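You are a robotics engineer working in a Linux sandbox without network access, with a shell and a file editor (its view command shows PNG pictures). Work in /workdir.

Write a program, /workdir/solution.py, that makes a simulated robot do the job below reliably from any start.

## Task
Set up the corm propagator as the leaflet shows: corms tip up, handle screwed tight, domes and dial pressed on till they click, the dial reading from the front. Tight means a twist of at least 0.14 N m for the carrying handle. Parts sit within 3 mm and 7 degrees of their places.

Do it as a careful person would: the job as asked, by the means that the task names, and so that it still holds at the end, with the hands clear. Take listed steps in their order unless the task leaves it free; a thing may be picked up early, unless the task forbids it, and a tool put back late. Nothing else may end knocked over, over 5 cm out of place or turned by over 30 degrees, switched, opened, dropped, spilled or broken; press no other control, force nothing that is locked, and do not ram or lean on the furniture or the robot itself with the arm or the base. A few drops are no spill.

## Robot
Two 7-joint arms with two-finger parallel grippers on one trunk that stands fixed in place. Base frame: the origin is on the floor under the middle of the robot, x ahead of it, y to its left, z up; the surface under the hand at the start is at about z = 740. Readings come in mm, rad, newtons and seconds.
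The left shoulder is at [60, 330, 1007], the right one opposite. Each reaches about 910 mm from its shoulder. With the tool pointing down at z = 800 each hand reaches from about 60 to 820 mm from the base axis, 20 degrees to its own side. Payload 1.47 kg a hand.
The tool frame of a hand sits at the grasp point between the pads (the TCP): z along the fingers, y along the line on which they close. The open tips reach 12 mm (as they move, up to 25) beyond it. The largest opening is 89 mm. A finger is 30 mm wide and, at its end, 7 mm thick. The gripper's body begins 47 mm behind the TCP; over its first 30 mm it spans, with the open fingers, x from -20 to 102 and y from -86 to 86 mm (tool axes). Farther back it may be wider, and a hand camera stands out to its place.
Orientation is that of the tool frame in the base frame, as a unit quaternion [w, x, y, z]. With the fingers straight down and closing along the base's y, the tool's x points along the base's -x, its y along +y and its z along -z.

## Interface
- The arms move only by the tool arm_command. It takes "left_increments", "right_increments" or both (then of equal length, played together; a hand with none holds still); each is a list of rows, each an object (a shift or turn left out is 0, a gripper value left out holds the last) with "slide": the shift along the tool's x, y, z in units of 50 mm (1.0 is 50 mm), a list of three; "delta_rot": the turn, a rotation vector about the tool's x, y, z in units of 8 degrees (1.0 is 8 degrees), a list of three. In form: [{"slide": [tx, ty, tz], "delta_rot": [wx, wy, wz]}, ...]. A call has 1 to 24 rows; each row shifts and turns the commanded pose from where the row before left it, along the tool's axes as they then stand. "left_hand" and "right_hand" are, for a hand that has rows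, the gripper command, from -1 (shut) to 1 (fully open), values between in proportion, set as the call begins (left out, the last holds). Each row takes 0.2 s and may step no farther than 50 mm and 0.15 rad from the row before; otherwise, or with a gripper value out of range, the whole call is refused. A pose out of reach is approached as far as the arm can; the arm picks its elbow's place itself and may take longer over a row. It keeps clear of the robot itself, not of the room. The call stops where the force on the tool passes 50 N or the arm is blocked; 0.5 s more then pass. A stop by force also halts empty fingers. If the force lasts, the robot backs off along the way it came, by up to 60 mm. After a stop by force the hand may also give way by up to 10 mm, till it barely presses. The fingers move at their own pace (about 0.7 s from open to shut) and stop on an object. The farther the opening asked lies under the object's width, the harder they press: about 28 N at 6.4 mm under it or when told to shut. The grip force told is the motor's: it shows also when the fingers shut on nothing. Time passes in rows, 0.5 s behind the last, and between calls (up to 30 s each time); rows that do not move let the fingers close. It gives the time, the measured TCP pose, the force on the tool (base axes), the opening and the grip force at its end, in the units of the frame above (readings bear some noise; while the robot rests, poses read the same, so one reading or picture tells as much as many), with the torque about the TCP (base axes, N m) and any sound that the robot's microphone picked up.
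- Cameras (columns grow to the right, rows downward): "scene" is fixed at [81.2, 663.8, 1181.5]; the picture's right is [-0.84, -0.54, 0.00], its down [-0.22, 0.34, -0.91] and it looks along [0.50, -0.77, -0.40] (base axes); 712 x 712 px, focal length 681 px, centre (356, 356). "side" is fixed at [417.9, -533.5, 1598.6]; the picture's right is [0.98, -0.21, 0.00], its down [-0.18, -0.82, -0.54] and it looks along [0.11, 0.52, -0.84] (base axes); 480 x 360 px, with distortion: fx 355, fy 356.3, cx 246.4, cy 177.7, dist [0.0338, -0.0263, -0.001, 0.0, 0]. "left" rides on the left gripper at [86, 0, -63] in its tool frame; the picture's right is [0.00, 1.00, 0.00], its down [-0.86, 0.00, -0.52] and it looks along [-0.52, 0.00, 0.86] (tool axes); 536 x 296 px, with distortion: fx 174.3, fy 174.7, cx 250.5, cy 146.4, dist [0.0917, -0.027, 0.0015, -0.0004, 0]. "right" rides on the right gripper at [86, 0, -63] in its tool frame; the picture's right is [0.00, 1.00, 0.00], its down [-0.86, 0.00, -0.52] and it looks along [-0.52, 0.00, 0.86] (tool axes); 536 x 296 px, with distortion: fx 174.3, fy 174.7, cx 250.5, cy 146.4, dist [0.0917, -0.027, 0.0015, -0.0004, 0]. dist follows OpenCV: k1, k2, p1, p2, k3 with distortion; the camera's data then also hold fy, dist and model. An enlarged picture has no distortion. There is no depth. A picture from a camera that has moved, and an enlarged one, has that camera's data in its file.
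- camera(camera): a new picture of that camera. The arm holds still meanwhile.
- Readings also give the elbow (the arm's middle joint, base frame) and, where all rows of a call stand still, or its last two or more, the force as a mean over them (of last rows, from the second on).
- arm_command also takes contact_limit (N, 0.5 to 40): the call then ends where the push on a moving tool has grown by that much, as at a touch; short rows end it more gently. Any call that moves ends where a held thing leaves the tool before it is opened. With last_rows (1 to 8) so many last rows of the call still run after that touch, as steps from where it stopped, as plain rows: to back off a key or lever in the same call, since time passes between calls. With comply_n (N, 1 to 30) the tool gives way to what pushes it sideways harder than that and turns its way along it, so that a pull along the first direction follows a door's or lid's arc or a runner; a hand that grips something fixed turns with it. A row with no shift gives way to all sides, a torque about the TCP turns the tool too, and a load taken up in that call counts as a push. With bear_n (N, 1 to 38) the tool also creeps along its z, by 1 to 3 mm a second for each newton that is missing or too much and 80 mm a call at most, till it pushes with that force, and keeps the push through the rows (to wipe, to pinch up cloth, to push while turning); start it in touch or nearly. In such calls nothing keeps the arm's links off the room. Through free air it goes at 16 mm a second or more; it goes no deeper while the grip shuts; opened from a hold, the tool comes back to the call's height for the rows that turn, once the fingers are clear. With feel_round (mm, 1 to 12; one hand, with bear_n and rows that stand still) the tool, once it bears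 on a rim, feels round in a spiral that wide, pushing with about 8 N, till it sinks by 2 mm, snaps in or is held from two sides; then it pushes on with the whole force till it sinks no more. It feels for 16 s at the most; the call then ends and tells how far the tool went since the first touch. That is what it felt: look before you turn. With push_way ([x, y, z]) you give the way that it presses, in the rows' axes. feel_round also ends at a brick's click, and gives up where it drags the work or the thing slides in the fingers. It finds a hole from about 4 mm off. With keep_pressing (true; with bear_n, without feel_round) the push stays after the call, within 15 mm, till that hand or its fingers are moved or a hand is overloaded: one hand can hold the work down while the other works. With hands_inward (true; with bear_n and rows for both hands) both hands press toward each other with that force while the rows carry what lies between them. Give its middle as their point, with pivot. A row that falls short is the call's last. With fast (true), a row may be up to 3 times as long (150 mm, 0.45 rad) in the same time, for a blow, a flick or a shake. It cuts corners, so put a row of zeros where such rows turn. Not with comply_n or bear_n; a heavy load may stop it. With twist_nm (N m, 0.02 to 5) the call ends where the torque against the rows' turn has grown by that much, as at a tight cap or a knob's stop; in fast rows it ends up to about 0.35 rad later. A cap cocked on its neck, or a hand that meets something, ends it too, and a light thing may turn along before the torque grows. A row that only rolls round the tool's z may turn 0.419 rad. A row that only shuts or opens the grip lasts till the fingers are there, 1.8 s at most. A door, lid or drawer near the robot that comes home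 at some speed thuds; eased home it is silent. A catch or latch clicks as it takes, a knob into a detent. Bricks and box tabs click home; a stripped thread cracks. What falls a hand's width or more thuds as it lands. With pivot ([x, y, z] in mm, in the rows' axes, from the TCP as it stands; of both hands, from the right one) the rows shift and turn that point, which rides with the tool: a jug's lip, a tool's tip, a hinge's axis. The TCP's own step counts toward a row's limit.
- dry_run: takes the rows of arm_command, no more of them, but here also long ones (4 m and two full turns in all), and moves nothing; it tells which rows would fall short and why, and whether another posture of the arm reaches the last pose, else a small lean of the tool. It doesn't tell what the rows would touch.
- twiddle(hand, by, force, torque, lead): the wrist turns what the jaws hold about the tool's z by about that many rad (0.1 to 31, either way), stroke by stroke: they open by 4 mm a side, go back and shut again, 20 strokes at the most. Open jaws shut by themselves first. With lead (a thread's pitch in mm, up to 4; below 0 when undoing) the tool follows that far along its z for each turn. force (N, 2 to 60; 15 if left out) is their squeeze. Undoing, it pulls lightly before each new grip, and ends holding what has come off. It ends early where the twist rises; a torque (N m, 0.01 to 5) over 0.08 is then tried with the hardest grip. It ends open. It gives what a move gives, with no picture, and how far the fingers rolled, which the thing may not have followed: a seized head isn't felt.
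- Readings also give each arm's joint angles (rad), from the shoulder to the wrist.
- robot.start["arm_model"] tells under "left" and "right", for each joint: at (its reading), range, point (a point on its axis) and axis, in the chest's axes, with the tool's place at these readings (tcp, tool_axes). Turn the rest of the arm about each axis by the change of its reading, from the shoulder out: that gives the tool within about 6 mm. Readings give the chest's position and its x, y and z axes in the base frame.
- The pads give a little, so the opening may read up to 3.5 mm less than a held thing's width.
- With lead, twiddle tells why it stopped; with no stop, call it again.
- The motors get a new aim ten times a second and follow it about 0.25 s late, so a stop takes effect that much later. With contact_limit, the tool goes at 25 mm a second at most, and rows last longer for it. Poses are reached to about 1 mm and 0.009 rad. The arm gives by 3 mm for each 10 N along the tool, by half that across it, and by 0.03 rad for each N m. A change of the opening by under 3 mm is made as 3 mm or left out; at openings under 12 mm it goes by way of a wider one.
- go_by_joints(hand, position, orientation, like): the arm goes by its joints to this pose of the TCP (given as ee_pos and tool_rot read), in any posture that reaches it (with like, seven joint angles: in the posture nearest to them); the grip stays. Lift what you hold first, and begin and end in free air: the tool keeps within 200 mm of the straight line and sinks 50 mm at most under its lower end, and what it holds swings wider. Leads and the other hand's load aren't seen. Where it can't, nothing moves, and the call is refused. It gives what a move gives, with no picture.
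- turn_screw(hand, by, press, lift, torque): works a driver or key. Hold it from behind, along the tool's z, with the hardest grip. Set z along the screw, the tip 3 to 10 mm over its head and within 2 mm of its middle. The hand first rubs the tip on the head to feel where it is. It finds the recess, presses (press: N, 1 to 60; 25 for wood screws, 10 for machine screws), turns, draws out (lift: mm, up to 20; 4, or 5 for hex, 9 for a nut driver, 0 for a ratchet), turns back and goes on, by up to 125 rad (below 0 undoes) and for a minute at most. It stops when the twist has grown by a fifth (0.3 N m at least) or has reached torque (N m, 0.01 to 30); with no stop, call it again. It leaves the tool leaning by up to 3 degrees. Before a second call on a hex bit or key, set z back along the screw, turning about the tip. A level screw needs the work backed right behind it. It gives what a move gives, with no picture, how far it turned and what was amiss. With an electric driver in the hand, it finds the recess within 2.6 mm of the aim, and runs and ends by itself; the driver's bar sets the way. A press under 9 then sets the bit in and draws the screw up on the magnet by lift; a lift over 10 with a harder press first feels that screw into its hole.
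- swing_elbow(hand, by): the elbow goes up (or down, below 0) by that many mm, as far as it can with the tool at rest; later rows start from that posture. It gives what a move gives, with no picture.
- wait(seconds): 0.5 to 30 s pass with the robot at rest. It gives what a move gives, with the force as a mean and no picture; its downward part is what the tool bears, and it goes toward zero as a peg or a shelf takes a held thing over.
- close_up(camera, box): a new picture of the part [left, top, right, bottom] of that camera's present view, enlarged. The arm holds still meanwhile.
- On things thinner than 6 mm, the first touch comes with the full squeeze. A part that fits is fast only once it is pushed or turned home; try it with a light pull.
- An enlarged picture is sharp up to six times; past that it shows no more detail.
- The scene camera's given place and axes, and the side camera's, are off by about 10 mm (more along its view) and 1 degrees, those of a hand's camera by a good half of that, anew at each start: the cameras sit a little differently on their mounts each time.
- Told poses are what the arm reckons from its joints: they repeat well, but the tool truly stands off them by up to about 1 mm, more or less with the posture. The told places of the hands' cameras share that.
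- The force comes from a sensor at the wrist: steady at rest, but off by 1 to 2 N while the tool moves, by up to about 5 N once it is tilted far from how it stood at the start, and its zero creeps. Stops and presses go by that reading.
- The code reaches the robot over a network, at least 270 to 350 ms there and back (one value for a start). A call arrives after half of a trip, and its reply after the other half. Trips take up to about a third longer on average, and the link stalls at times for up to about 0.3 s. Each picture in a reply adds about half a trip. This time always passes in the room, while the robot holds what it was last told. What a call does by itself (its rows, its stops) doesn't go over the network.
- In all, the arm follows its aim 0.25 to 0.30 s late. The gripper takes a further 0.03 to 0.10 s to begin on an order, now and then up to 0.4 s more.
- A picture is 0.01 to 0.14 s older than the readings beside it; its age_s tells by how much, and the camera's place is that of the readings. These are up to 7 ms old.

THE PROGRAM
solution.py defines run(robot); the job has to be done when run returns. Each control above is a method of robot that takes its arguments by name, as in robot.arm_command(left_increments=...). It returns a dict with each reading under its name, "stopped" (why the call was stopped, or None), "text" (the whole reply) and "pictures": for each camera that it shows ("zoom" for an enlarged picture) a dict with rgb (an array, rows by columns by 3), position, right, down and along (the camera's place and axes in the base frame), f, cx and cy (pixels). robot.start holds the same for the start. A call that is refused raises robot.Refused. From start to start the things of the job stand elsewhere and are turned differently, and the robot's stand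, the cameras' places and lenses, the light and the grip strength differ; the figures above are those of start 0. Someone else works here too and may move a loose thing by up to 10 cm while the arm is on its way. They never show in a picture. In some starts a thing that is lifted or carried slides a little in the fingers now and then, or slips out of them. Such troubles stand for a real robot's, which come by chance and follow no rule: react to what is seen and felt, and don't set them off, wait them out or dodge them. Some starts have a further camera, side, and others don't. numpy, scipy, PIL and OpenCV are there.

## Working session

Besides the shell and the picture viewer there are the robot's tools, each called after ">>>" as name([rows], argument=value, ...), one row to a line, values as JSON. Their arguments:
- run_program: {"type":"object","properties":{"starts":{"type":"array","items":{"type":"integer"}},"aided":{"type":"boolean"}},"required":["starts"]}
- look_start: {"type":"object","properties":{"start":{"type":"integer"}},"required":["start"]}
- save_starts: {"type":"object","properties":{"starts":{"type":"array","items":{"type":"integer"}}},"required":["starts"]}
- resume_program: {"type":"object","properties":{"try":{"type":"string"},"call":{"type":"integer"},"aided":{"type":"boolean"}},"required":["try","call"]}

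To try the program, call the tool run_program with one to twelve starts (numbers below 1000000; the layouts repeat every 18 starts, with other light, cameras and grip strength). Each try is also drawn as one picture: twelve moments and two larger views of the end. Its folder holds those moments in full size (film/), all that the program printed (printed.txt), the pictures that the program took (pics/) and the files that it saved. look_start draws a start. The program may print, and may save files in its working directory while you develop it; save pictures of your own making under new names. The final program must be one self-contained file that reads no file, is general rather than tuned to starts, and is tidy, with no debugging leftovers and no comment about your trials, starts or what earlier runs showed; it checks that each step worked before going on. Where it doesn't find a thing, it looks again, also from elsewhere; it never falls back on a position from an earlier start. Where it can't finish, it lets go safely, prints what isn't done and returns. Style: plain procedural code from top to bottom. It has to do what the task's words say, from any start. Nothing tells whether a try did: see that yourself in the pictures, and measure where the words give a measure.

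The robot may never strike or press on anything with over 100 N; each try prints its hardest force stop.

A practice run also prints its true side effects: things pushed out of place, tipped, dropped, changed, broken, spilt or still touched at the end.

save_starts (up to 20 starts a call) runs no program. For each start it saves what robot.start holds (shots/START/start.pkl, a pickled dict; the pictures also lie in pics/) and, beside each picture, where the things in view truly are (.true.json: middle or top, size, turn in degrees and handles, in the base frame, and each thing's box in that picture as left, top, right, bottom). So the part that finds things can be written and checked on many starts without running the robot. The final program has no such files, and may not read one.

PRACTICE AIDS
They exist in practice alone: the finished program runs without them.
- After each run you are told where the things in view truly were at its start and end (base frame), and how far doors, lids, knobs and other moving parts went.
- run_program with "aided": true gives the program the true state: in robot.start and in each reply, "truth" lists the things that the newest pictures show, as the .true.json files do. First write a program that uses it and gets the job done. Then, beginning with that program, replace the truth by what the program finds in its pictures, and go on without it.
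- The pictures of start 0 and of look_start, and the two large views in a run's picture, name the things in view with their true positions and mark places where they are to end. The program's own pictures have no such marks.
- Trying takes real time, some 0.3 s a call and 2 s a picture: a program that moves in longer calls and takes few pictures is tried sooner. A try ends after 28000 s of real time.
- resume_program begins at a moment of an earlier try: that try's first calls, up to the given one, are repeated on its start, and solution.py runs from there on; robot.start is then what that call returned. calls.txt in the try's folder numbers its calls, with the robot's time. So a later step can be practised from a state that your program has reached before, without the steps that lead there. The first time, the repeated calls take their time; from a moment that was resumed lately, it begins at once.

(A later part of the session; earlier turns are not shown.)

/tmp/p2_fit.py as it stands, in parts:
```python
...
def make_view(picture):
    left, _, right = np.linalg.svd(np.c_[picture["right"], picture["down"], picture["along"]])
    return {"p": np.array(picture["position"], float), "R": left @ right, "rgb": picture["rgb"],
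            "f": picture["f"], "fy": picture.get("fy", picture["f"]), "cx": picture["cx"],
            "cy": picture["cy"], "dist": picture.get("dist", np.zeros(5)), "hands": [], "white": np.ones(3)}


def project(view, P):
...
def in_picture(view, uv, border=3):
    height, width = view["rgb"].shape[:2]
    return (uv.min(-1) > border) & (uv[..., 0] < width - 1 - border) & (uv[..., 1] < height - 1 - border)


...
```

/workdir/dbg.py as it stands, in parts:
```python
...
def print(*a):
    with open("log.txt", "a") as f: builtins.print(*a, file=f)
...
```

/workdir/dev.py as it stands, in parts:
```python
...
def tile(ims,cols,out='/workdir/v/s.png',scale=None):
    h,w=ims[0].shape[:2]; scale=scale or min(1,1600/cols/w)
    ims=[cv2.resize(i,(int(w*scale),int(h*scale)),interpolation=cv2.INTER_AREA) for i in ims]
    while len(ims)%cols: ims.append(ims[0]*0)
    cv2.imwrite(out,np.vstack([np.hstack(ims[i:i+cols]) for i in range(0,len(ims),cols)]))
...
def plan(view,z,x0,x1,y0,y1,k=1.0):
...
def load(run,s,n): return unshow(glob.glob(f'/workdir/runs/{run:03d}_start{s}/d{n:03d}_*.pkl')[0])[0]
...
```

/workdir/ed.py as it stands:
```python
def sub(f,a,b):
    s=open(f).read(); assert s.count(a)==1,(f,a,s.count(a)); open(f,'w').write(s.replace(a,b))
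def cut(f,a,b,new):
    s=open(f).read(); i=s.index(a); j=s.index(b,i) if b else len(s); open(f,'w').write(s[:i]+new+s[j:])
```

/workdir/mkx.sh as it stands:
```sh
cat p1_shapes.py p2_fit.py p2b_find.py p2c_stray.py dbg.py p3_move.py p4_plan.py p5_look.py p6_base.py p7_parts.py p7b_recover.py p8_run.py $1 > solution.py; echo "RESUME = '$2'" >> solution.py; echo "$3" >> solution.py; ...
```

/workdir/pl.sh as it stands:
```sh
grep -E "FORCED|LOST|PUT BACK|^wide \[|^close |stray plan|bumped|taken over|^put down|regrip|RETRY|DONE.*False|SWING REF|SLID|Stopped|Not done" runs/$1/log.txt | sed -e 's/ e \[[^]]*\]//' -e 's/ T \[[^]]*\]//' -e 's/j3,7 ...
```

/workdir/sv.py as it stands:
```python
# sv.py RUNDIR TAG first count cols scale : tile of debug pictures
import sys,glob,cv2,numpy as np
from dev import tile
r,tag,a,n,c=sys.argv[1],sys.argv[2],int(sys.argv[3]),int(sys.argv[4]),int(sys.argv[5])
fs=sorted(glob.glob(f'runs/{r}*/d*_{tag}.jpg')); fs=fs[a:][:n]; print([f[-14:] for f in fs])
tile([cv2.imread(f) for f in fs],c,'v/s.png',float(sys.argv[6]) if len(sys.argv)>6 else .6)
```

```bash
cd /workdir; cat p7b_recover.py
```

```text
# ---------------------------------------------------------------- going after a part that has slipped away
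# Turn of the hand, how far it stands back and up, and its tilt, for three looks at one spot.
ANGLES = [(20, 0, 200, -20), (20, 90, 180, 5), (110, 70, 180, 5)]


def known():
    """All the things whose places are known, and a hand that holds a part out."""
    parts = [part for part in loose() if not part.get("unseen")]
    stands = [placed(part, stand) for part in parts for stand in STANDS.get(part["kind"], [])]
    things = [STATE["base"], *STATE["trays"].values()] + seated() + parts + stands + STATE["stands"]
    return [dict(thing, parts=[]) for thing in things] + [tool(hand) for hand in ARMS if "held" in ARMS[hand]]


def hand_for(spot):
    return "left" if spot[1] > 0 else "right"


def look_round(hand, spot, size):
    """Pictures of a spot from three sides."""
    use(hand)
    views = []
    for angle in ANGLES:
        look_from(hand, np.r_[spot[:2], max(spot[2], TABLE + 20)], *angle)
        views.append(look(hand, ball(spot, size)))
    return views


def see_stray(hand, guess):
    """A part's pose by close looks from three sides, or None if they don't show it there."""
    views = look_round(hand, middle_of(guess), max(height(guess["kind"]), 50) + 45)
    turns = np.array([guess["R"]] * 4 + [guess["R"] @ np.diag([1, -1, -1])]).repeat(4000, 0)
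    poses = shaken(np.tile(middle_of(guess), (len(turns), 1)), turns, 5, 12)
    part = spot_stray(views, guess["name"], *poses, known(), (2, 1.2, 0.7))[0]
    part["p"] = part["p"] + np.clip(-room(skin(part), [*STATE["trays"].values(), STATE["base"]]).min(), 0, 2) * UP
    for view in views if part["kind"] == "dial" else []:
        part = read_dial(view, part)
    for v in views: v["world"] = known(); v["guess"] = guess; show("close", v, [part], known())  #dbg
    print("close", fmt(part), "score %.2f" % part["score"], true(part))  #dbg
    return part if part["match"] > 0.7 and part["score"] > 0.15 else None


def find_stray(name, spot):
    """Looks for a part round a spot, and then over the rest of the table."""
    places = [STATE["base"]["p"] + (70, 0, 0)] + [tray["p"] for tray in STATE["trays"].values()]
    for place in [spot] + sorted(places, key=lambda place: np.linalg.norm(place - spot)):
        place = np.r_[place[:2], TABLE + 20]
        views = look_round(hand_for(place), place, 300)
        guesses = spot_stray(views, name, *landings(name.split()[-1], place, 180, known()), known(), (3.5, 2.5, 1.5, 1))
        for v in views: v["world"] = known(); v["guess"] = guesses[0]; show("wide", v, guesses[:1], known())  #dbg
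        print("wide", [(middle_of(g).round().tolist(), round(lean_of(g["R"])), round(float(g["score"]), 2), round(g["match"], 2)) for g in guesses[:3]])  #dbg
        for _ in range(2):
            if guesses and guesses[0]["score"] > 0.12:
                part = see_stray(hand_for(guesses[0]["p"]), guesses[0])
                if part:
                    return part
                guesses = [other for other in guesses if np.linalg.norm(middle_of(other) - middle_of(guesses[0])) > 20]
    raise RuntimeError("a %s has gone astray and wasn't found" % name)


def skin(part):
    """Points all over a part."""
    if part["kind"] == "label":
        return to_world(part, outline(part, None)[:, :3])
    heights, radii = np.array(PROFILES[part["kind"]], float).T
    return to_world(part, np.vstack([disc(z, np.interp(z, heights, radii), 24) for z in np.arange(0.5, heights[-1], 1.5)]))


def pinch(points, tips, yaw, tilt):
    """The TCP for shutting on a part with the fingertips about at 'tips', and the part's width there."""
    R = orient(yaw, tilt)
    x, y, z = ((points - tips) @ R).T
    y, well_inside = (y[(np.abs(x) < 13) & (z < depth)] for depth in (0.5, -2.5))
    if len(well_inside) < 12 or np.ptp(y) > min(np.ptp(well_inside) + 1, OPEN - 12) or z.min() < -55:
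        return None
    return {"p": tips + R @ (0, (y.min() + y.max()) / 2, -tip_z(np.ptp(y))), "width": np.ptp(y), "gap": np.ptp(y) + 9}


def ways_to_hold(part):
    """Grips on a part that lies anyhow: by its top to seat it, by its side to hand it over, or any to move it.
    A grip's slant is the hand's tilt at which the part would stand upright."""
    kind, axis, points = part["kind"], part["R"][:, 2], skin(part)
    level, least, most = SIDE_GRIPS[kind]
    guide = part["R"][:, 1] if kind == "label" and axis[2] > 0.65 else axis
    for yaw in np.degrees(np.arctan2(guide[1], guide[0])) + np.arange(0, 360, 10):
        along = np.abs(turn(yaw)[:, 1] @ part["R"])
        x, _, z = turn(-yaw) @ axis
        lean = np.degrees(np.arctan2(x, z))
        frame = turn(yaw) @ Rot.from_euler("y", lean, degrees=True).as_matrix()
        spin = yaw_of(frame.T @ part["R"])

        def squared(level, spin):
            """The part as the pads will turn it."""
            return dict(part, p=to_world(part, level * UP) - level * frame[:, 2], R=frame @ turn(spin))

        tips, width, opening = GRIPS[kind]
        if along[1] > 0.8 and along[0] < 0.1 if kind == "label" else along[2] < 0.2:
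            held = squared(tips + 4, 0 if kind == "label" else spin)
            for slant in [0] if kind == "handle" else range(-30, 31, 5):
                p = held["p"] + frame @ grip_point({"kind": kind, "p": np.zeros(3)}, 0, slant)
                yield {"way": "top", "part": held, "p": p, "yaw": yaw, "tilt": slant - lean, "slant": slant, "spin": spin,
                       "width": width, "gap": min(opening, width + 13), "spare": 1, "skew": along[2]}
        for slant in np.sign(lean) * np.arange(75, 106, 5) if along[2] < 0.2 and 35 < abs(lean) < 145 else []:
            held = squared(level, spin)
            grip = pinch(skin(held), to_world(held, level * UP) + most * orient(yaw, slant - lean)[:, 2], yaw, slant - lean)
            if grip:
                yield dict(grip, way="side", part=held, yaw=yaw, tilt=slant - lean, slant=slant, spare=most - least + 1, skew=along[2])
        if (along.max() if kind == "label" else max(along[2], 1 - along[2] ** 2)) < 0.96:
            continue
        for depth in {most, min(most, middle_of(part)[2] + 14 - points[:, 2].max())} if axis[2] ** 2 > 0.4 else [most]:
            for shift, tilt in [(s, t) for s in range(-20, 21, 10) for t in (0, -20, 20)]:
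                grip = pinch(points, middle_of(part) + orient(yaw, tilt) @ (shift, 0, depth), yaw, tilt)
                if grip:
                    yield dict(grip, way="any", part=part, yaw=yaw, tilt=tilt, spare=most - least + 1,
                               skew=0.5 * np.sqrt(1 - along.max() ** 2) * (kind == "label") + abs(shift) / 200 + along[2] * (1.1 - along[2]))


def room_for(grip, things):
    """How much room the open hand has on its way down to a grip."""
    tips = [(x, side * (grip["gap"] / 2 + y), tip_z(grip["gap"])) for x in range(-15, 16, 3) for y in (0, 3.5, 7) for side in (-1, 1)]
    P = np.r_[hand_points(grip["gap"]), tips] @ orient(grip["yaw"], grip["tilt"]).T + grip["p"]
    P = np.vstack([P + (grip["spare"] - 1 + up) * UP for up in (0, 10, 22, 36, 55)])
    return room(P, things).min()


def plan_stray(part, goal, hands):
    """The best grip on a stray part, or None if there is no room for any."""
    kind, options, ends = part["kind"], [], {}
    things = [thing for thing in known() if distance(thing, middle_of(part)) < 130]
    points, at_goal = hand_points(GRIPS[kind][2]), columns(goal["p"])
    for grip in ways_to_hold(part):
        for hand in hands if abs(grip["tilt"]) <= 40 else []:
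            merit = {"top": 18, "side": 9, "any": 0}[grip["way"]] + RANDOM.uniform() - 12 * grip["skew"]
            merit -= 0.06 * abs(grip["tilt"]) + 0.3 * strain(hand, grip["p"], grip["yaw"], grip["tilt"]) ** 1.2
            if grip["way"] == "top":
                turns = {"dial": [-grip["spin"]], "label": [0, 180]}.get(kind, range(0, 360, 10))
                yaws = [heading(hand, goal["p"]) - 22] if kind == "handle" else yaw_of(goal["R"]) + np.array(turns)
                key = (hand, grip["slant"], yaws[0])
                ends[key] = ends.get(key) or max((comfort(hand, goal, yaw, grip["slant"], points, at_goal), yaw) for yaw in yaws)
                merit += 0.7 * min(ends[key][0] - 10, 0) - 0.08 * abs(grip["slant"])
                grip = dict(grip, goal_yaw=ends[key][1])
            elif grip["way"] == "side":
                merit -= 0.1 * abs(abs(grip["slant"]) - 90) + (SIDE[hand] * goal["p"][1] > 0)
            options.append(dict(grip, hand=hand, merit=merit))
    best = {"merit": -30}
    for grip in sorted(options, key=lambda grip: -grip["merit"]):
        if grip["merit"] + 4 > best["merit"]:
            space = room_for(grip, things)
            best = max(best, dict(grip, room=space, merit=grip["merit"] + min(space, 4) + 12 * min(space, 0)), key=lambda one: one["merit"])
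    print("stray plan", {k: (np.round(v, 1).tolist() if not isinstance(v, str) else v) for k, v in best.items() if k != "part"})  #dbg
    return best if "hand" in best else None


def seize(grip):
    hand = grip["hand"]
    use(hand)
    return (travel(hand, grip["p"] + 45 * UP, grip["yaw"], grip["tilt"], grip["gap"])
            and grasp(hand, grip["part"], grip["p"], grip["width"], grip["spare"]))


def hand_over(giver, goal):
    """Turns the held part upright over the base's side, and has the other hand take it from above. Tells that grip."""
    arm, taker, side = ARMS[giver], OTHER[giver], SIDE[giver]
    tilt = np.clip(upright_tilt(giver), -90, 90)
    spot = np.r_[STATE["base"]["p"][0] - 15, np.clip(STATE["base"]["p"][1] + 100 * side, -150, 150), 945]
    if not travel(giver, spot, -90 * side * np.sign(tilt), 0) or move(giver, tilt=tilt)["stopped"] or lost(giver):
        return None
    st(giver, "held out")  #dbg
    for _ in range(3):
        part = see_stray(taker, carried(giver)) if holding(giver) else None
        grip = part and plan_stray(part, goal, [taker])
        if grip and grip["way"] == "top" and seize(grip):
            move(giver, gap=arm.pop("held")["opening"] + 6)
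            st(taker, "taken over")  #dbg
            move(giver, arm["aim"] + (0, 60 * side, 0), step=10)
            move(giver, arm["aim"] + (0, 170 * side, 0))
            move(giver, tilt=0)
            park(giver)
            return grip
    park(taker)
    move(giver, tilt=0)
    return None


def recover(part, seat):
    """Gets a stray part upright into a hand. Tells the hand and its yaw for the seat, or None."""
    seat["astray"], goal = part["p"], placed(STATE["base"], seat)
    grip = plan_stray(part, goal, ARMS)
    if not grip or not seize(grip):
        return None
    hand = grip["hand"]
    rise(hand, 30, step=8)
    if grip["way"] != "top":
        grip = grip["way"] == "side" and holding(hand) and hand_over(hand, goal)
    if not grip:
        put_back(hand)
        seat["astray"] = ARMS[hand]["p"]
    return grip and (grip["hand"], grip["goal_yaw"])
```

```bash
cd /workdir; python3 - <<'E'
from ed import *
sub('p7b_recover.py','return part if part["match"] > 0.7 and part["score"] > 0.15 else None','return part if part["match"] > 0.58 and part["match"] ** 2 * part["score"] > 0.09 else None')
E
sh mkx.sh x0.py 036_start38/cp_10.pkl "SEED=4; DROPS=[10,11,12,14,15,16,17]"; ls runs | tail -3
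```

```text
035_start38
036_start38
037_start38
```

>>> resume_program(try="036_start38", call=345, aided=true)

```text
start 38: the program ran to its end; ended at 1185 s after 212 calls; force stops 0; side effects: none; picture: runs/038_start38/film.png
truly, at the start (base frame, mm): propagator base middle [602.0, 18.0, 756.0], turned -92.0 degrees; green cup middle [561.0, 369.0, 762.0], turned -93.0 degrees; dark corm middle [471.0, 407.0, 761.0], turned -93.0 degrees; black corm label middle [460.0, -185.0, 769.0], turned -90.0 degrees; green cup middle [574.0, 245.0, 762.0], turned 79.0 degrees; pale corm middle [468.0, 355.0, 761.0], turned -93.0 degrees; white corm label middle [503.0, -185.0, 769.0], turned -90.0 degrees; green cup middle [644.0, 365.0, 762.0], turned -93.0 degrees; dark corm middle [463.0, 251.0, 761.0], turned -93.0 degrees; black corm label middle [460.0, -250.0, 769.0], turned -90.0 degrees; green cup middle [648.0, 224.0, 762.0], turned 101.0 degrees; pale corm middle [466.0, 303.0, 761.0], turned -93.0 degrees; white corm label middle [503.0, -250.0, 769.0], turned -90.0 degrees; clear dome middle [577.0, -215.0, 770.0], turned -90.0 degrees; clear dome middle [577.0, -305.0, 770.0], turned -90.0 degrees; clear dome middle [660.0, -215.0, 770.0], turned -90.0 degrees
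truly, at the end (base frame, mm): propagator base middle [539.0, 1.0, 756.0], turned -90.0 degrees; green cup middle [597.0, -44.0, 774.0], turned -3.0 degrees; dark corm middle [596.0, 46.0, 798.0], turned 56.0 degrees; black corm label middle [460.0, -185.0, 769.0], turned -90.0 degrees; green cup middle [512.0, -45.0, 774.0], turned 110.0 degrees; pale corm middle [512.0, -45.0, 798.0], turned -103.0 degrees; white corm label middle [503.0, -185.0, 769.0], turned -90.0 degrees; green cup middle [596.0, 46.0, 774.0], turned 107.0 degrees; dark corm middle [512.0, 45.0, 798.0], turned -33.0 degrees; black corm label middle [460.0, -250.0, 769.0], turned -90.0 degrees; green cup middle [512.0, 45.0, 774.0], turned 171.0 degrees; pale corm middle [596.0, -44.0, 798.0], turned -12.0 degrees; white corm label middle [503.0, -250.0, 769.0], turned -90.0 degrees; clear dome middle [577.0, -215.0, 770.0], turned -90.0 degrees; clear dome middle [577.0, -305.0, 770.0], turned -90.0 degrees; clear dome middle [716.0, -116.0, 763.0], turned -88.0 degrees
```

```bash
cd /workdir; sh pl.sh 038_start38 200 60
```

```text
LOST dome [614. -28. 831.]
wide [([710, -146, 783.0], 55, 0.27, 0.58)
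close dome [687.56, -161.5, 779.26] lean 57.14 match 0.35/617 score 0.20 TRUE-EST [6.6, 45.1, -30.4] tilt 99
close dome [696.99, -81.4, 804.7] lean 126.62 match 0.42/489 score 0.16 TRUE-EST [5.8, -18.4, -26.2] tilt 99
wide [([546, -85, 781.0], 111, 0.21, 0.68)
close dome [533.45, -69.71, 793.23] lean 118.57 match 0.45/393 score 0.14 TRUE-EST [22.9, -135.5, -10.8] tilt 0
close dome [515.74, -34.04, 839.89] lean 126.39 match 0.54/502 score 0.10 TRUE-EST [56.6, -160.5, -54.5] tilt 0
wide [([711, -232, 780.0], 64, 0.3, 0.52)
close dome [688.65, -232.47, 777.54] lean 56.95 match 0.34/621 score 0.18 TRUE-EST [5.6, 117.3, -28.7] tilt 99
close dome [519.51, -145.5, 780.18] lean 91.46 match 0.44/563 score 0.18 TRUE-EST [57.7, -95.5, -9.5] tilt 0
wide [([486, 198, 765.0], 106, 0.23, 0.5)
close dome [483.19, 167.36, 768.36] lean 83.89 match 0.48/604 score 0.17 TRUE-EST [231.5, -309.2, -8.1] tilt 99
close dome [469.65, 168.05, 772.21] lean 89.01 match 0.50/605 score 0.18 TRUE-EST [247, -310, -9.7] tilt 99
Stopped: a dome has gone astray and wasnt found
Not done: dome, dome, dome, dome, black label, white label, black label, white label
```

View /workdir/runs/038_start38/film.png

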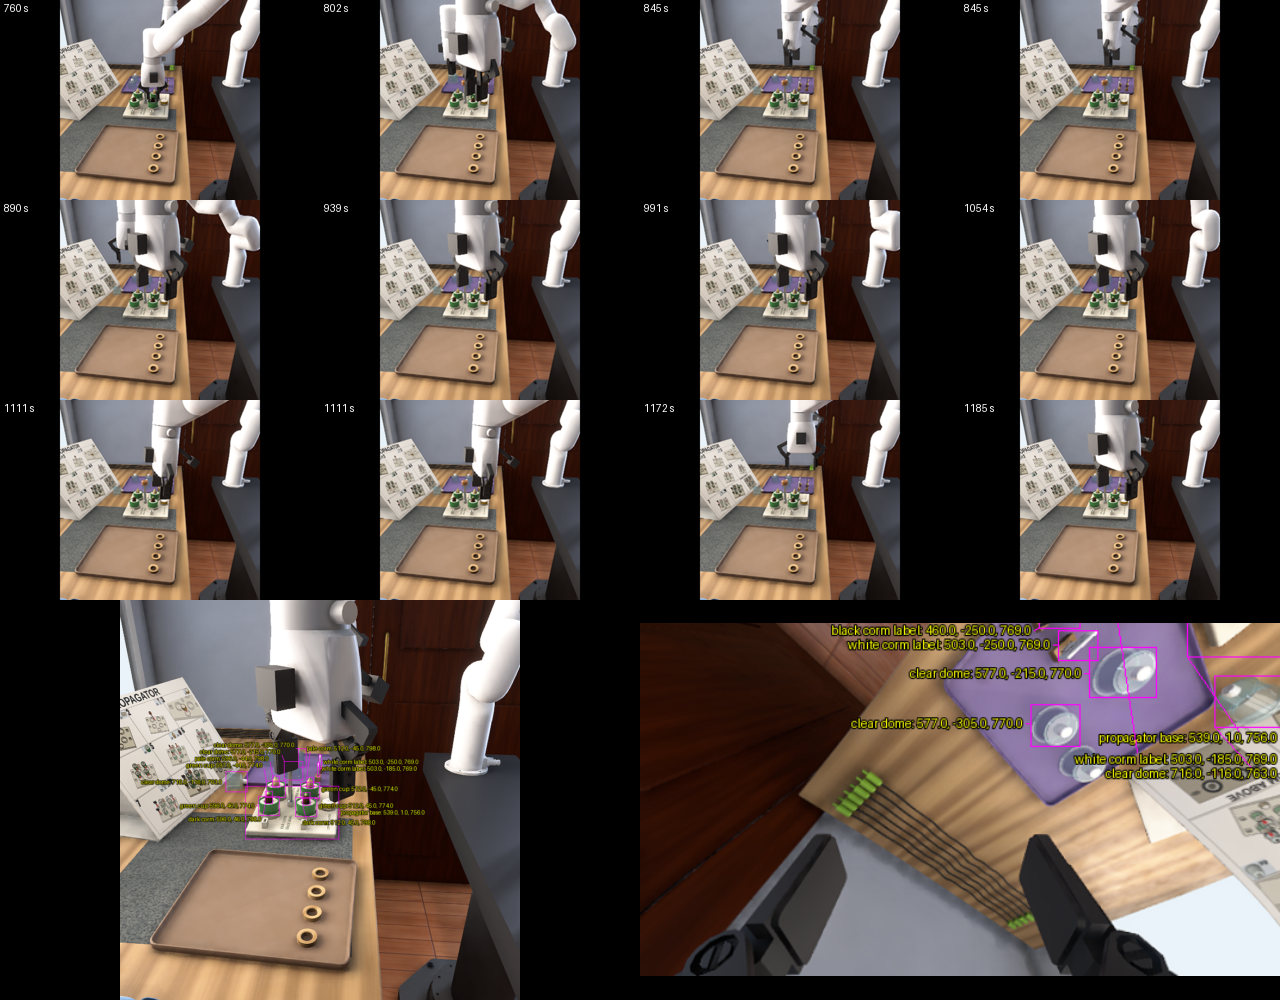

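```bash
cd /workdir; python3 sv.py 038_start38 wide 0 6 3 0.55; cat t7.sh; cat t7.py; cat dev.py; grep -n "leaflet" -r runs/038_start38/log.txt | head
```

```text
['/d007_wide.jpg', '/d008_wide.jpg', '/d009_wide.jpg', '/d016_wide.jpg', '/d017_wide.jpg', '/d018_wide.jpg']
export OMP_NUM_THREADS=1 OPENBLAS_NUM_THREADS=1; (python3 t7.py 0 2 $* > v/a.txt 2>&1 & python3 t7.py 1 2 $* > v/b.txt 2>&1; wait); sort -k2,3 -s v/a.txt v/b.txt
from dev import *
import time
def cases():
    for r in (31,32,33):
        fs=sorted(glob.glob(f'/workdir/runs/{r:03d}_*/d*_lost.pkl'))
        for i in range(0,len(fs),3): yield f"{r}.{fs[i][-12:-9]}",[unshow(f)[0] for f in fs[i:i+3]]
    for f in WIDE:
        r,n=f; vs=[unshow(glob.glob(f'/workdir/runs/{r:03d}_*/d{n+i:03d}_wide.pkl')[0])[0] for i in range(3)]
        for v in vs:
            v.pop("known",None); v.update(name=v["guess"]["name"],truth=[],where=np.mean([to_world(u,(0,0,250)) for u in vs],0),world={"trays":{i:t for i,t in enumerate(v["world"]) if t["kind"]=="tray"},"all":v["world"]})
        yield f"{r}.{n:03d}",vs
WIDE=[(34,70)]
def world(W):
    if "all" in W: return W["all"]
    th=[W["base"]]+list(W["trays"].values())+[placed(W["base"],s) for s in W["seated"]]
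    for p in sum(W["loose"].values(),[]):
        if not p.get("unseen"): th+=[p]+[placed(p,s) for s in STANDS.get(p["kind"],[])]
    return [dict(t,parts=[]) for t in th]
if __name__=="__main__":
    k,n=int(sys.argv[1]),int(sys.argv[2]); only=sys.argv[3:] 
    for j,(tag,vs) in enumerate(cases()):
        if j%n!=k: continue
        v=vs[0]; name=v["name"]; kind=name.split()[-1]
        if only and not (kind in only or tag in only): continue
        STATE["leaflet"]=max(t["p"][0] for t in v["world"]["trays"].values())+169; th=world(v["world"]); t0=time.time()
        F=spot_stray(vs,name,*landings(kind,v["where"],170,th),th,(3.5,2.5,1.5,1)); f=F[0]
        T=[t for t in v["truth"] if t["name"].split()[-1]==kind]
        t=min(T,key=lambda t:np.linalg.norm(np.array(t["centre"])-middle_of(f))) if T else None
        rest=[g for g in F if np.linalg.norm(middle_of(g)-middle_of(f))>15]
        print(tag,name,middle_of(f).round(),'L%.0f s%.2f m%.2f'%(lean_of(f["R"]),f["score"],f["match"]),'|',t and (np.round(np.array(t["centre"])-middle_of(f)).astype(int).tolist(),t["tilt"]),*[('| %.2f %.2f'%(g["score"],g["match"])) for g in rest[:1]],flush=True)
        pickle.dump(F,open(f'v/f_{tag}.pkl','wb'))
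import sys; sys.path.insert(0,"/workdir")
import glob,sys,pickle
exec(open('/workdir/p1_shapes.py').read()+open('/workdir/p2_fit.py').read()+open('/workdir/p2b_find.py').read()+open('/workdir/p2c_stray.py').read()+open('/workdir/dbg.py').read())
from mont import mont
def views(run,tag): return [unshow(f)[0] for f in sorted(glob.glob(f'/workdir/runs/{run:03d}_*/d*_{tag}.pkl'))]
def T(kind,x,y,z=744,yaw=0): return {"kind":kind,"p":np.array([x,y,z],float),"R":turn(yaw)}
def tile(ims,cols,out='/workdir/v/s.png',scale=None):
    h,w=ims[0].shape[:2]; scale=scale or min(1,1600/cols/w)
    ims=[cv2.resize(i,(int(w*scale),int(h*scale)),interpolation=cv2.INTER_AREA) for i in ims]
    while len(ims)%cols: ims.append(ims[0]*0)
    cv2.imwrite(out,np.vstack([np.hstack(ims[i:i+cols]) for i in range(0,len(ims),cols)]))
def rims(t,vs,circles,reach=1.0,others=(),self_hide=True):
    """fit (z,r) of circles + xy + per-view shift"""
    from scipy.optimize import least_squares
    C=np.array([c[:2] for c in circles],float); xy=t["p"][:2].copy(); sh=np.zeros((len(vs),3))
    for rch in (reach,reach,0.7,0.5):
        obs=[]
        for vi,v in enumerate(vs):
            for ci,c in enumerate(circles):
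                o=np.r_[xy,t["p"][2]]+sh[vi]
                E=circle(o+C[ci,0]*UP,C[ci,1],c[2],90)
                a=np.arange(90)*2*np.pi/90
                toward=unit((v["p"]-o)[:2])@np.array([np.cos(a),np.sin(a)])
                k=in_picture(v,project(v,E[:,:3]))&~hidden(v,E[:,:3],v["hands"]+list(others),0.5)
                if c[3]=='near': k&=toward>0.15
                if c[3]=='far': k&=toward<-0.15
                if not k.any(): continue
                f,n,w,s=find_edges(v,E[k],rch); obs.append((vi,ci,a[k],f,n,w,s))
        def res(x):
            c=x[:C.size].reshape(-1,2); q=x[C.size:C.size+2]; s3=x[C.size+2:].reshape(-1,3); out=[s3.ravel()/0.3*0.6]
            for vi,ci,a,f,n,w,s in obs:
                P=np.r_[q,t["p"][2]]+s3[vi]+np.c_[c[ci,1]*np.cos(a),c[ci,1]*np.sin(a),c[ci,0]+0*a]
                out.append(((project(vs[vi],P)-f)*n).sum(1)/s*np.sqrt(w))
            return np.concatenate(out)
        r=least_squares(res,np.r_[C.ravel(),xy,sh.ravel()],loss='cauchy',f_scale=0.15); x=r.x
        C=x[:C.size].reshape(-1,2); xy=x[C.size:C.size+2]; sh=x[C.size+2:].reshape(-1,3)
    print(t["kind"],xy.round(2),'shifts',sh.round(2).tolist())
    for ci,c in enumerate(circles): print('   ',c,'->',C[ci].round(2),'w %.2f'%np.mean(np.concatenate([o[5] for o in obs if o[1]==ci])))
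    ims=[]
    for vi,v in enumerate(vs):
        k=2;im=cv2.resize(np.ascontiguousarray(v["rgb"][...,::-1]),None,fx=k,fy=k,interpolation=cv2.INTER_CUBIC)
        for o in obs:
            if o[0]!=vi: continue
            a=o[2][::2];c=C[o[1]]
            for u in project(v,np.r_[xy,t["p"][2]]+sh[vi]+np.c_[c[1]*np.cos(a),c[1]*np.sin(a),c[0]+0*a]):
                cv2.circle(im,(int(((u[0]+.5)*k-.5)*16),int(((u[1]+.5)*k-.5)*16)),14,(0,0,255),-1,cv2.LINE_AA,4)
        ims.append(im[::-1,::-1][:,240:-240])
    return ims
def plan(view,z,x0,x1,y0,y1,k=1.0):
    xs=np.arange(x1,x0,-1/k); ys=np.arange(y1,y0,-1/k)
    P=np.stack(np.broadcast_arrays(xs[:,None],ys[None],z),-1)
    uv=project(view,P).astype(np.float32)
    im=cv2.remap(np.ascontiguousarray(view['rgb'][...,::-1]),uv[...,0],uv[...,1],cv2.INTER_CUBIC)
    for x in range(int(np.ceil(x0/50)*50),int(x1),50):
        r=int(round((x1-x)*k)); cv2.line(im,(0,r),(8,r),(0,255,255)); cv2.putText(im,str(x),(8,r+4),0,.35,(0,255,255))
    for y in range(int(np.ceil(y0/50)*50),int(y1),50):
        c=int(round((y1-y)*k)); cv2.line(im,(c,0),(c,8),(0,255,255)); cv2.putText(im,str(y),(c-12,18),0,.35,(0,255,255))
    return im
def load(run,s,n): return unshow(glob.glob(f'/workdir/runs/{run:03d}_start{s}/d{n:03d}_*.pkl')[0])[0]
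def goodbad(view, t, others, k=2, reach=0.8):
    im = cv2.resize(np.ascontiguousarray(view["rgb"][..., ::-1]), None, fx=k, fy=k, interpolation=cv2.INTER_CUBIC)
    E = visible_edges(view, t, others or [])
    f,n,w,s = find_edges(view,E,reach); uv=project(view,E[:,:3])
    g = w*(np.abs(((uv-f)*n).sum(1)/s) < np.maximum(.5,.8/s))
    for u,x in zip(uv,g):
        cv2.circle(im, (int(((u[0] + .5) * k - .5) * 16), int(((u[1] + .5) * k - .5) * 16)), 22, (255*x, 0, 255*(1-x)), -1, cv2.LINE_AA, 4)
    return np.ascontiguousarray(im[::-1, ::-1])
def shot(run,s,n): return unshow(glob.glob(f'/workdir/runs/{run:03d}_start{s}/d{n:03d}_*.pkl')[0])
from builtins import print
```

View /workdir/v/s.png

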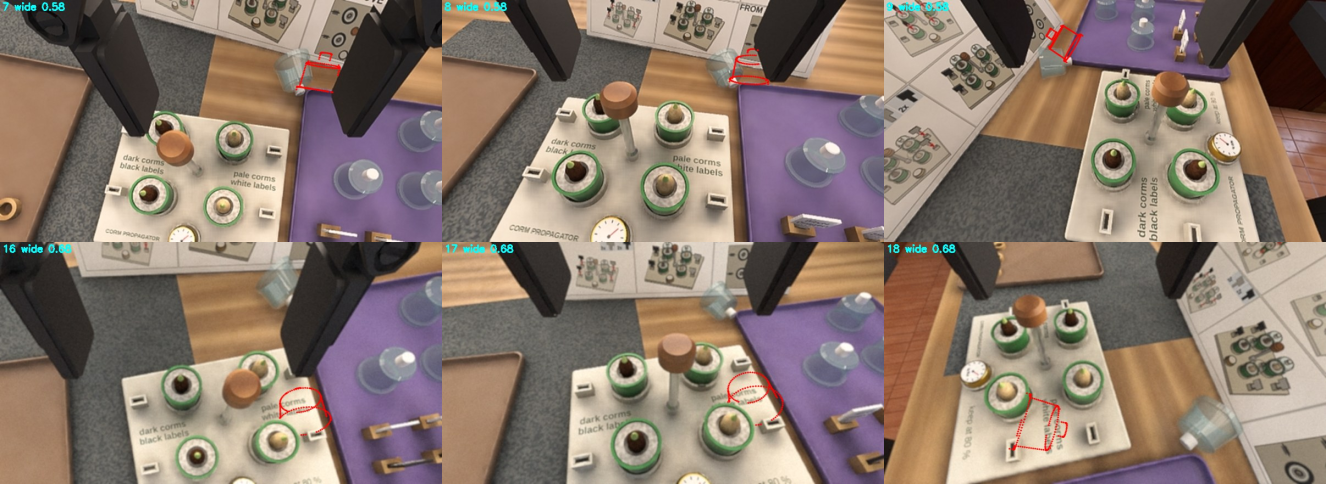

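```bash
cd /workdir; cat > t10.py <<'E'
from dev import *
for run,ns in ((38,(7,8,9,16,17,18)),):
    for n in ns:
        v=load(run,38,n); W=v["world"]
        if n==7: print([ (t["kind"],t["p"].round()) for t in W if t["kind"]=="tray"])
        rgb=(cv2.GaussianBlur(v["rgb"].astype(np.float32),(0,0),1.5)+1)/v["white"]
        def col(P):
            uv=project(v,np.array(P,float)); 
            if not in_picture(v,uv[None])[0]: return None
            c=rgb[int(uv[1]),int(uv[0])]; return (round(float(np.log(c[0]/c[1])),2),round(float(np.log(c[1]/c[2])),2),round(float(c.max()/np.median(rgb.max(2))),2))
        print(n,'stray',col((716,-116,763)),'tray dome',col((577,-215,765)),'plate',col((555,-75,756)),'mat',col((690,60,740)),'wood',col((690,-50,740)),'purple',col((630,-180,744)))
E
python3 t10.py
```

```text
[('tray', array([544., 323., 740.])), ('tray', array([ 562., -261.,  740.]))]
7 stray (-0.12, -0.07, 1.21) tray dome (-0.08, -0.18, 1.22) plate (-0.01, 0.02, 1.34) mat (-0.07, -0.06, 0.7) wood (0.21, 0.26, 0.97) purple (0.12, -0.47, 1.13)
8 stray (-0.13, -0.08, 1.03) tray dome (-0.08, -0.19, 1.16) plate (-0.01, 0.01, 1.17) mat (0.18, 0.11, 1.14) wood (0.22, 0.3, 1.02) purple (0.11, -0.42, 1.17)
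9 stray (-0.12, -0.06, 0.99) tray dome (-0.12, -0.18, 1.14) plate (0.03, 0.04, 1.21) mat (-0.07, -0.06, 0.65) wood (0.22, 0.3, 1.02) purple (0.13, -0.48, 1.12)
16 stray (-0.12, -0.06, 1.06) tray dome (-0.08, -0.19, 1.21) plate (-0.01, 0.01, 1.45) mat (-0.08, -0.06, 0.63) wood (0.21, 0.29, 1.04) purple (0.12, -0.45, 1.24)
17 stray (-0.12, -0.06, 0.93) tray dome (-0.11, -0.22, 1.1) plate (-0.01, 0.01, 1.36) mat (-0.06, -0.04, 0.66) wood (0.21, 0.29, 1.08) purple (0.13, -0.45, 1.18)
18 stray (-0.11, -0.06, 1.33) tray dome None plate (-0.01, 0.02, 1.22) mat (-0.07, -0.06, 0.67) wood (0.21, 0.28, 1.01) purple None
```

```bash
cd /workdir; cat > t10.py <<'E'
from dev import *
ims=[]
for s in (0,3,4,8,11,17):
    S=pickle.load(open(f'shots/{s}/start.pkl','rb'))
    v=make_view(S["pictures"]["scene"])
    ims.append(plan(v,740,350,1000,-450,450,0.6))
tile(ims,3)
E
python3 t10.py
```

```text
(no output)
```

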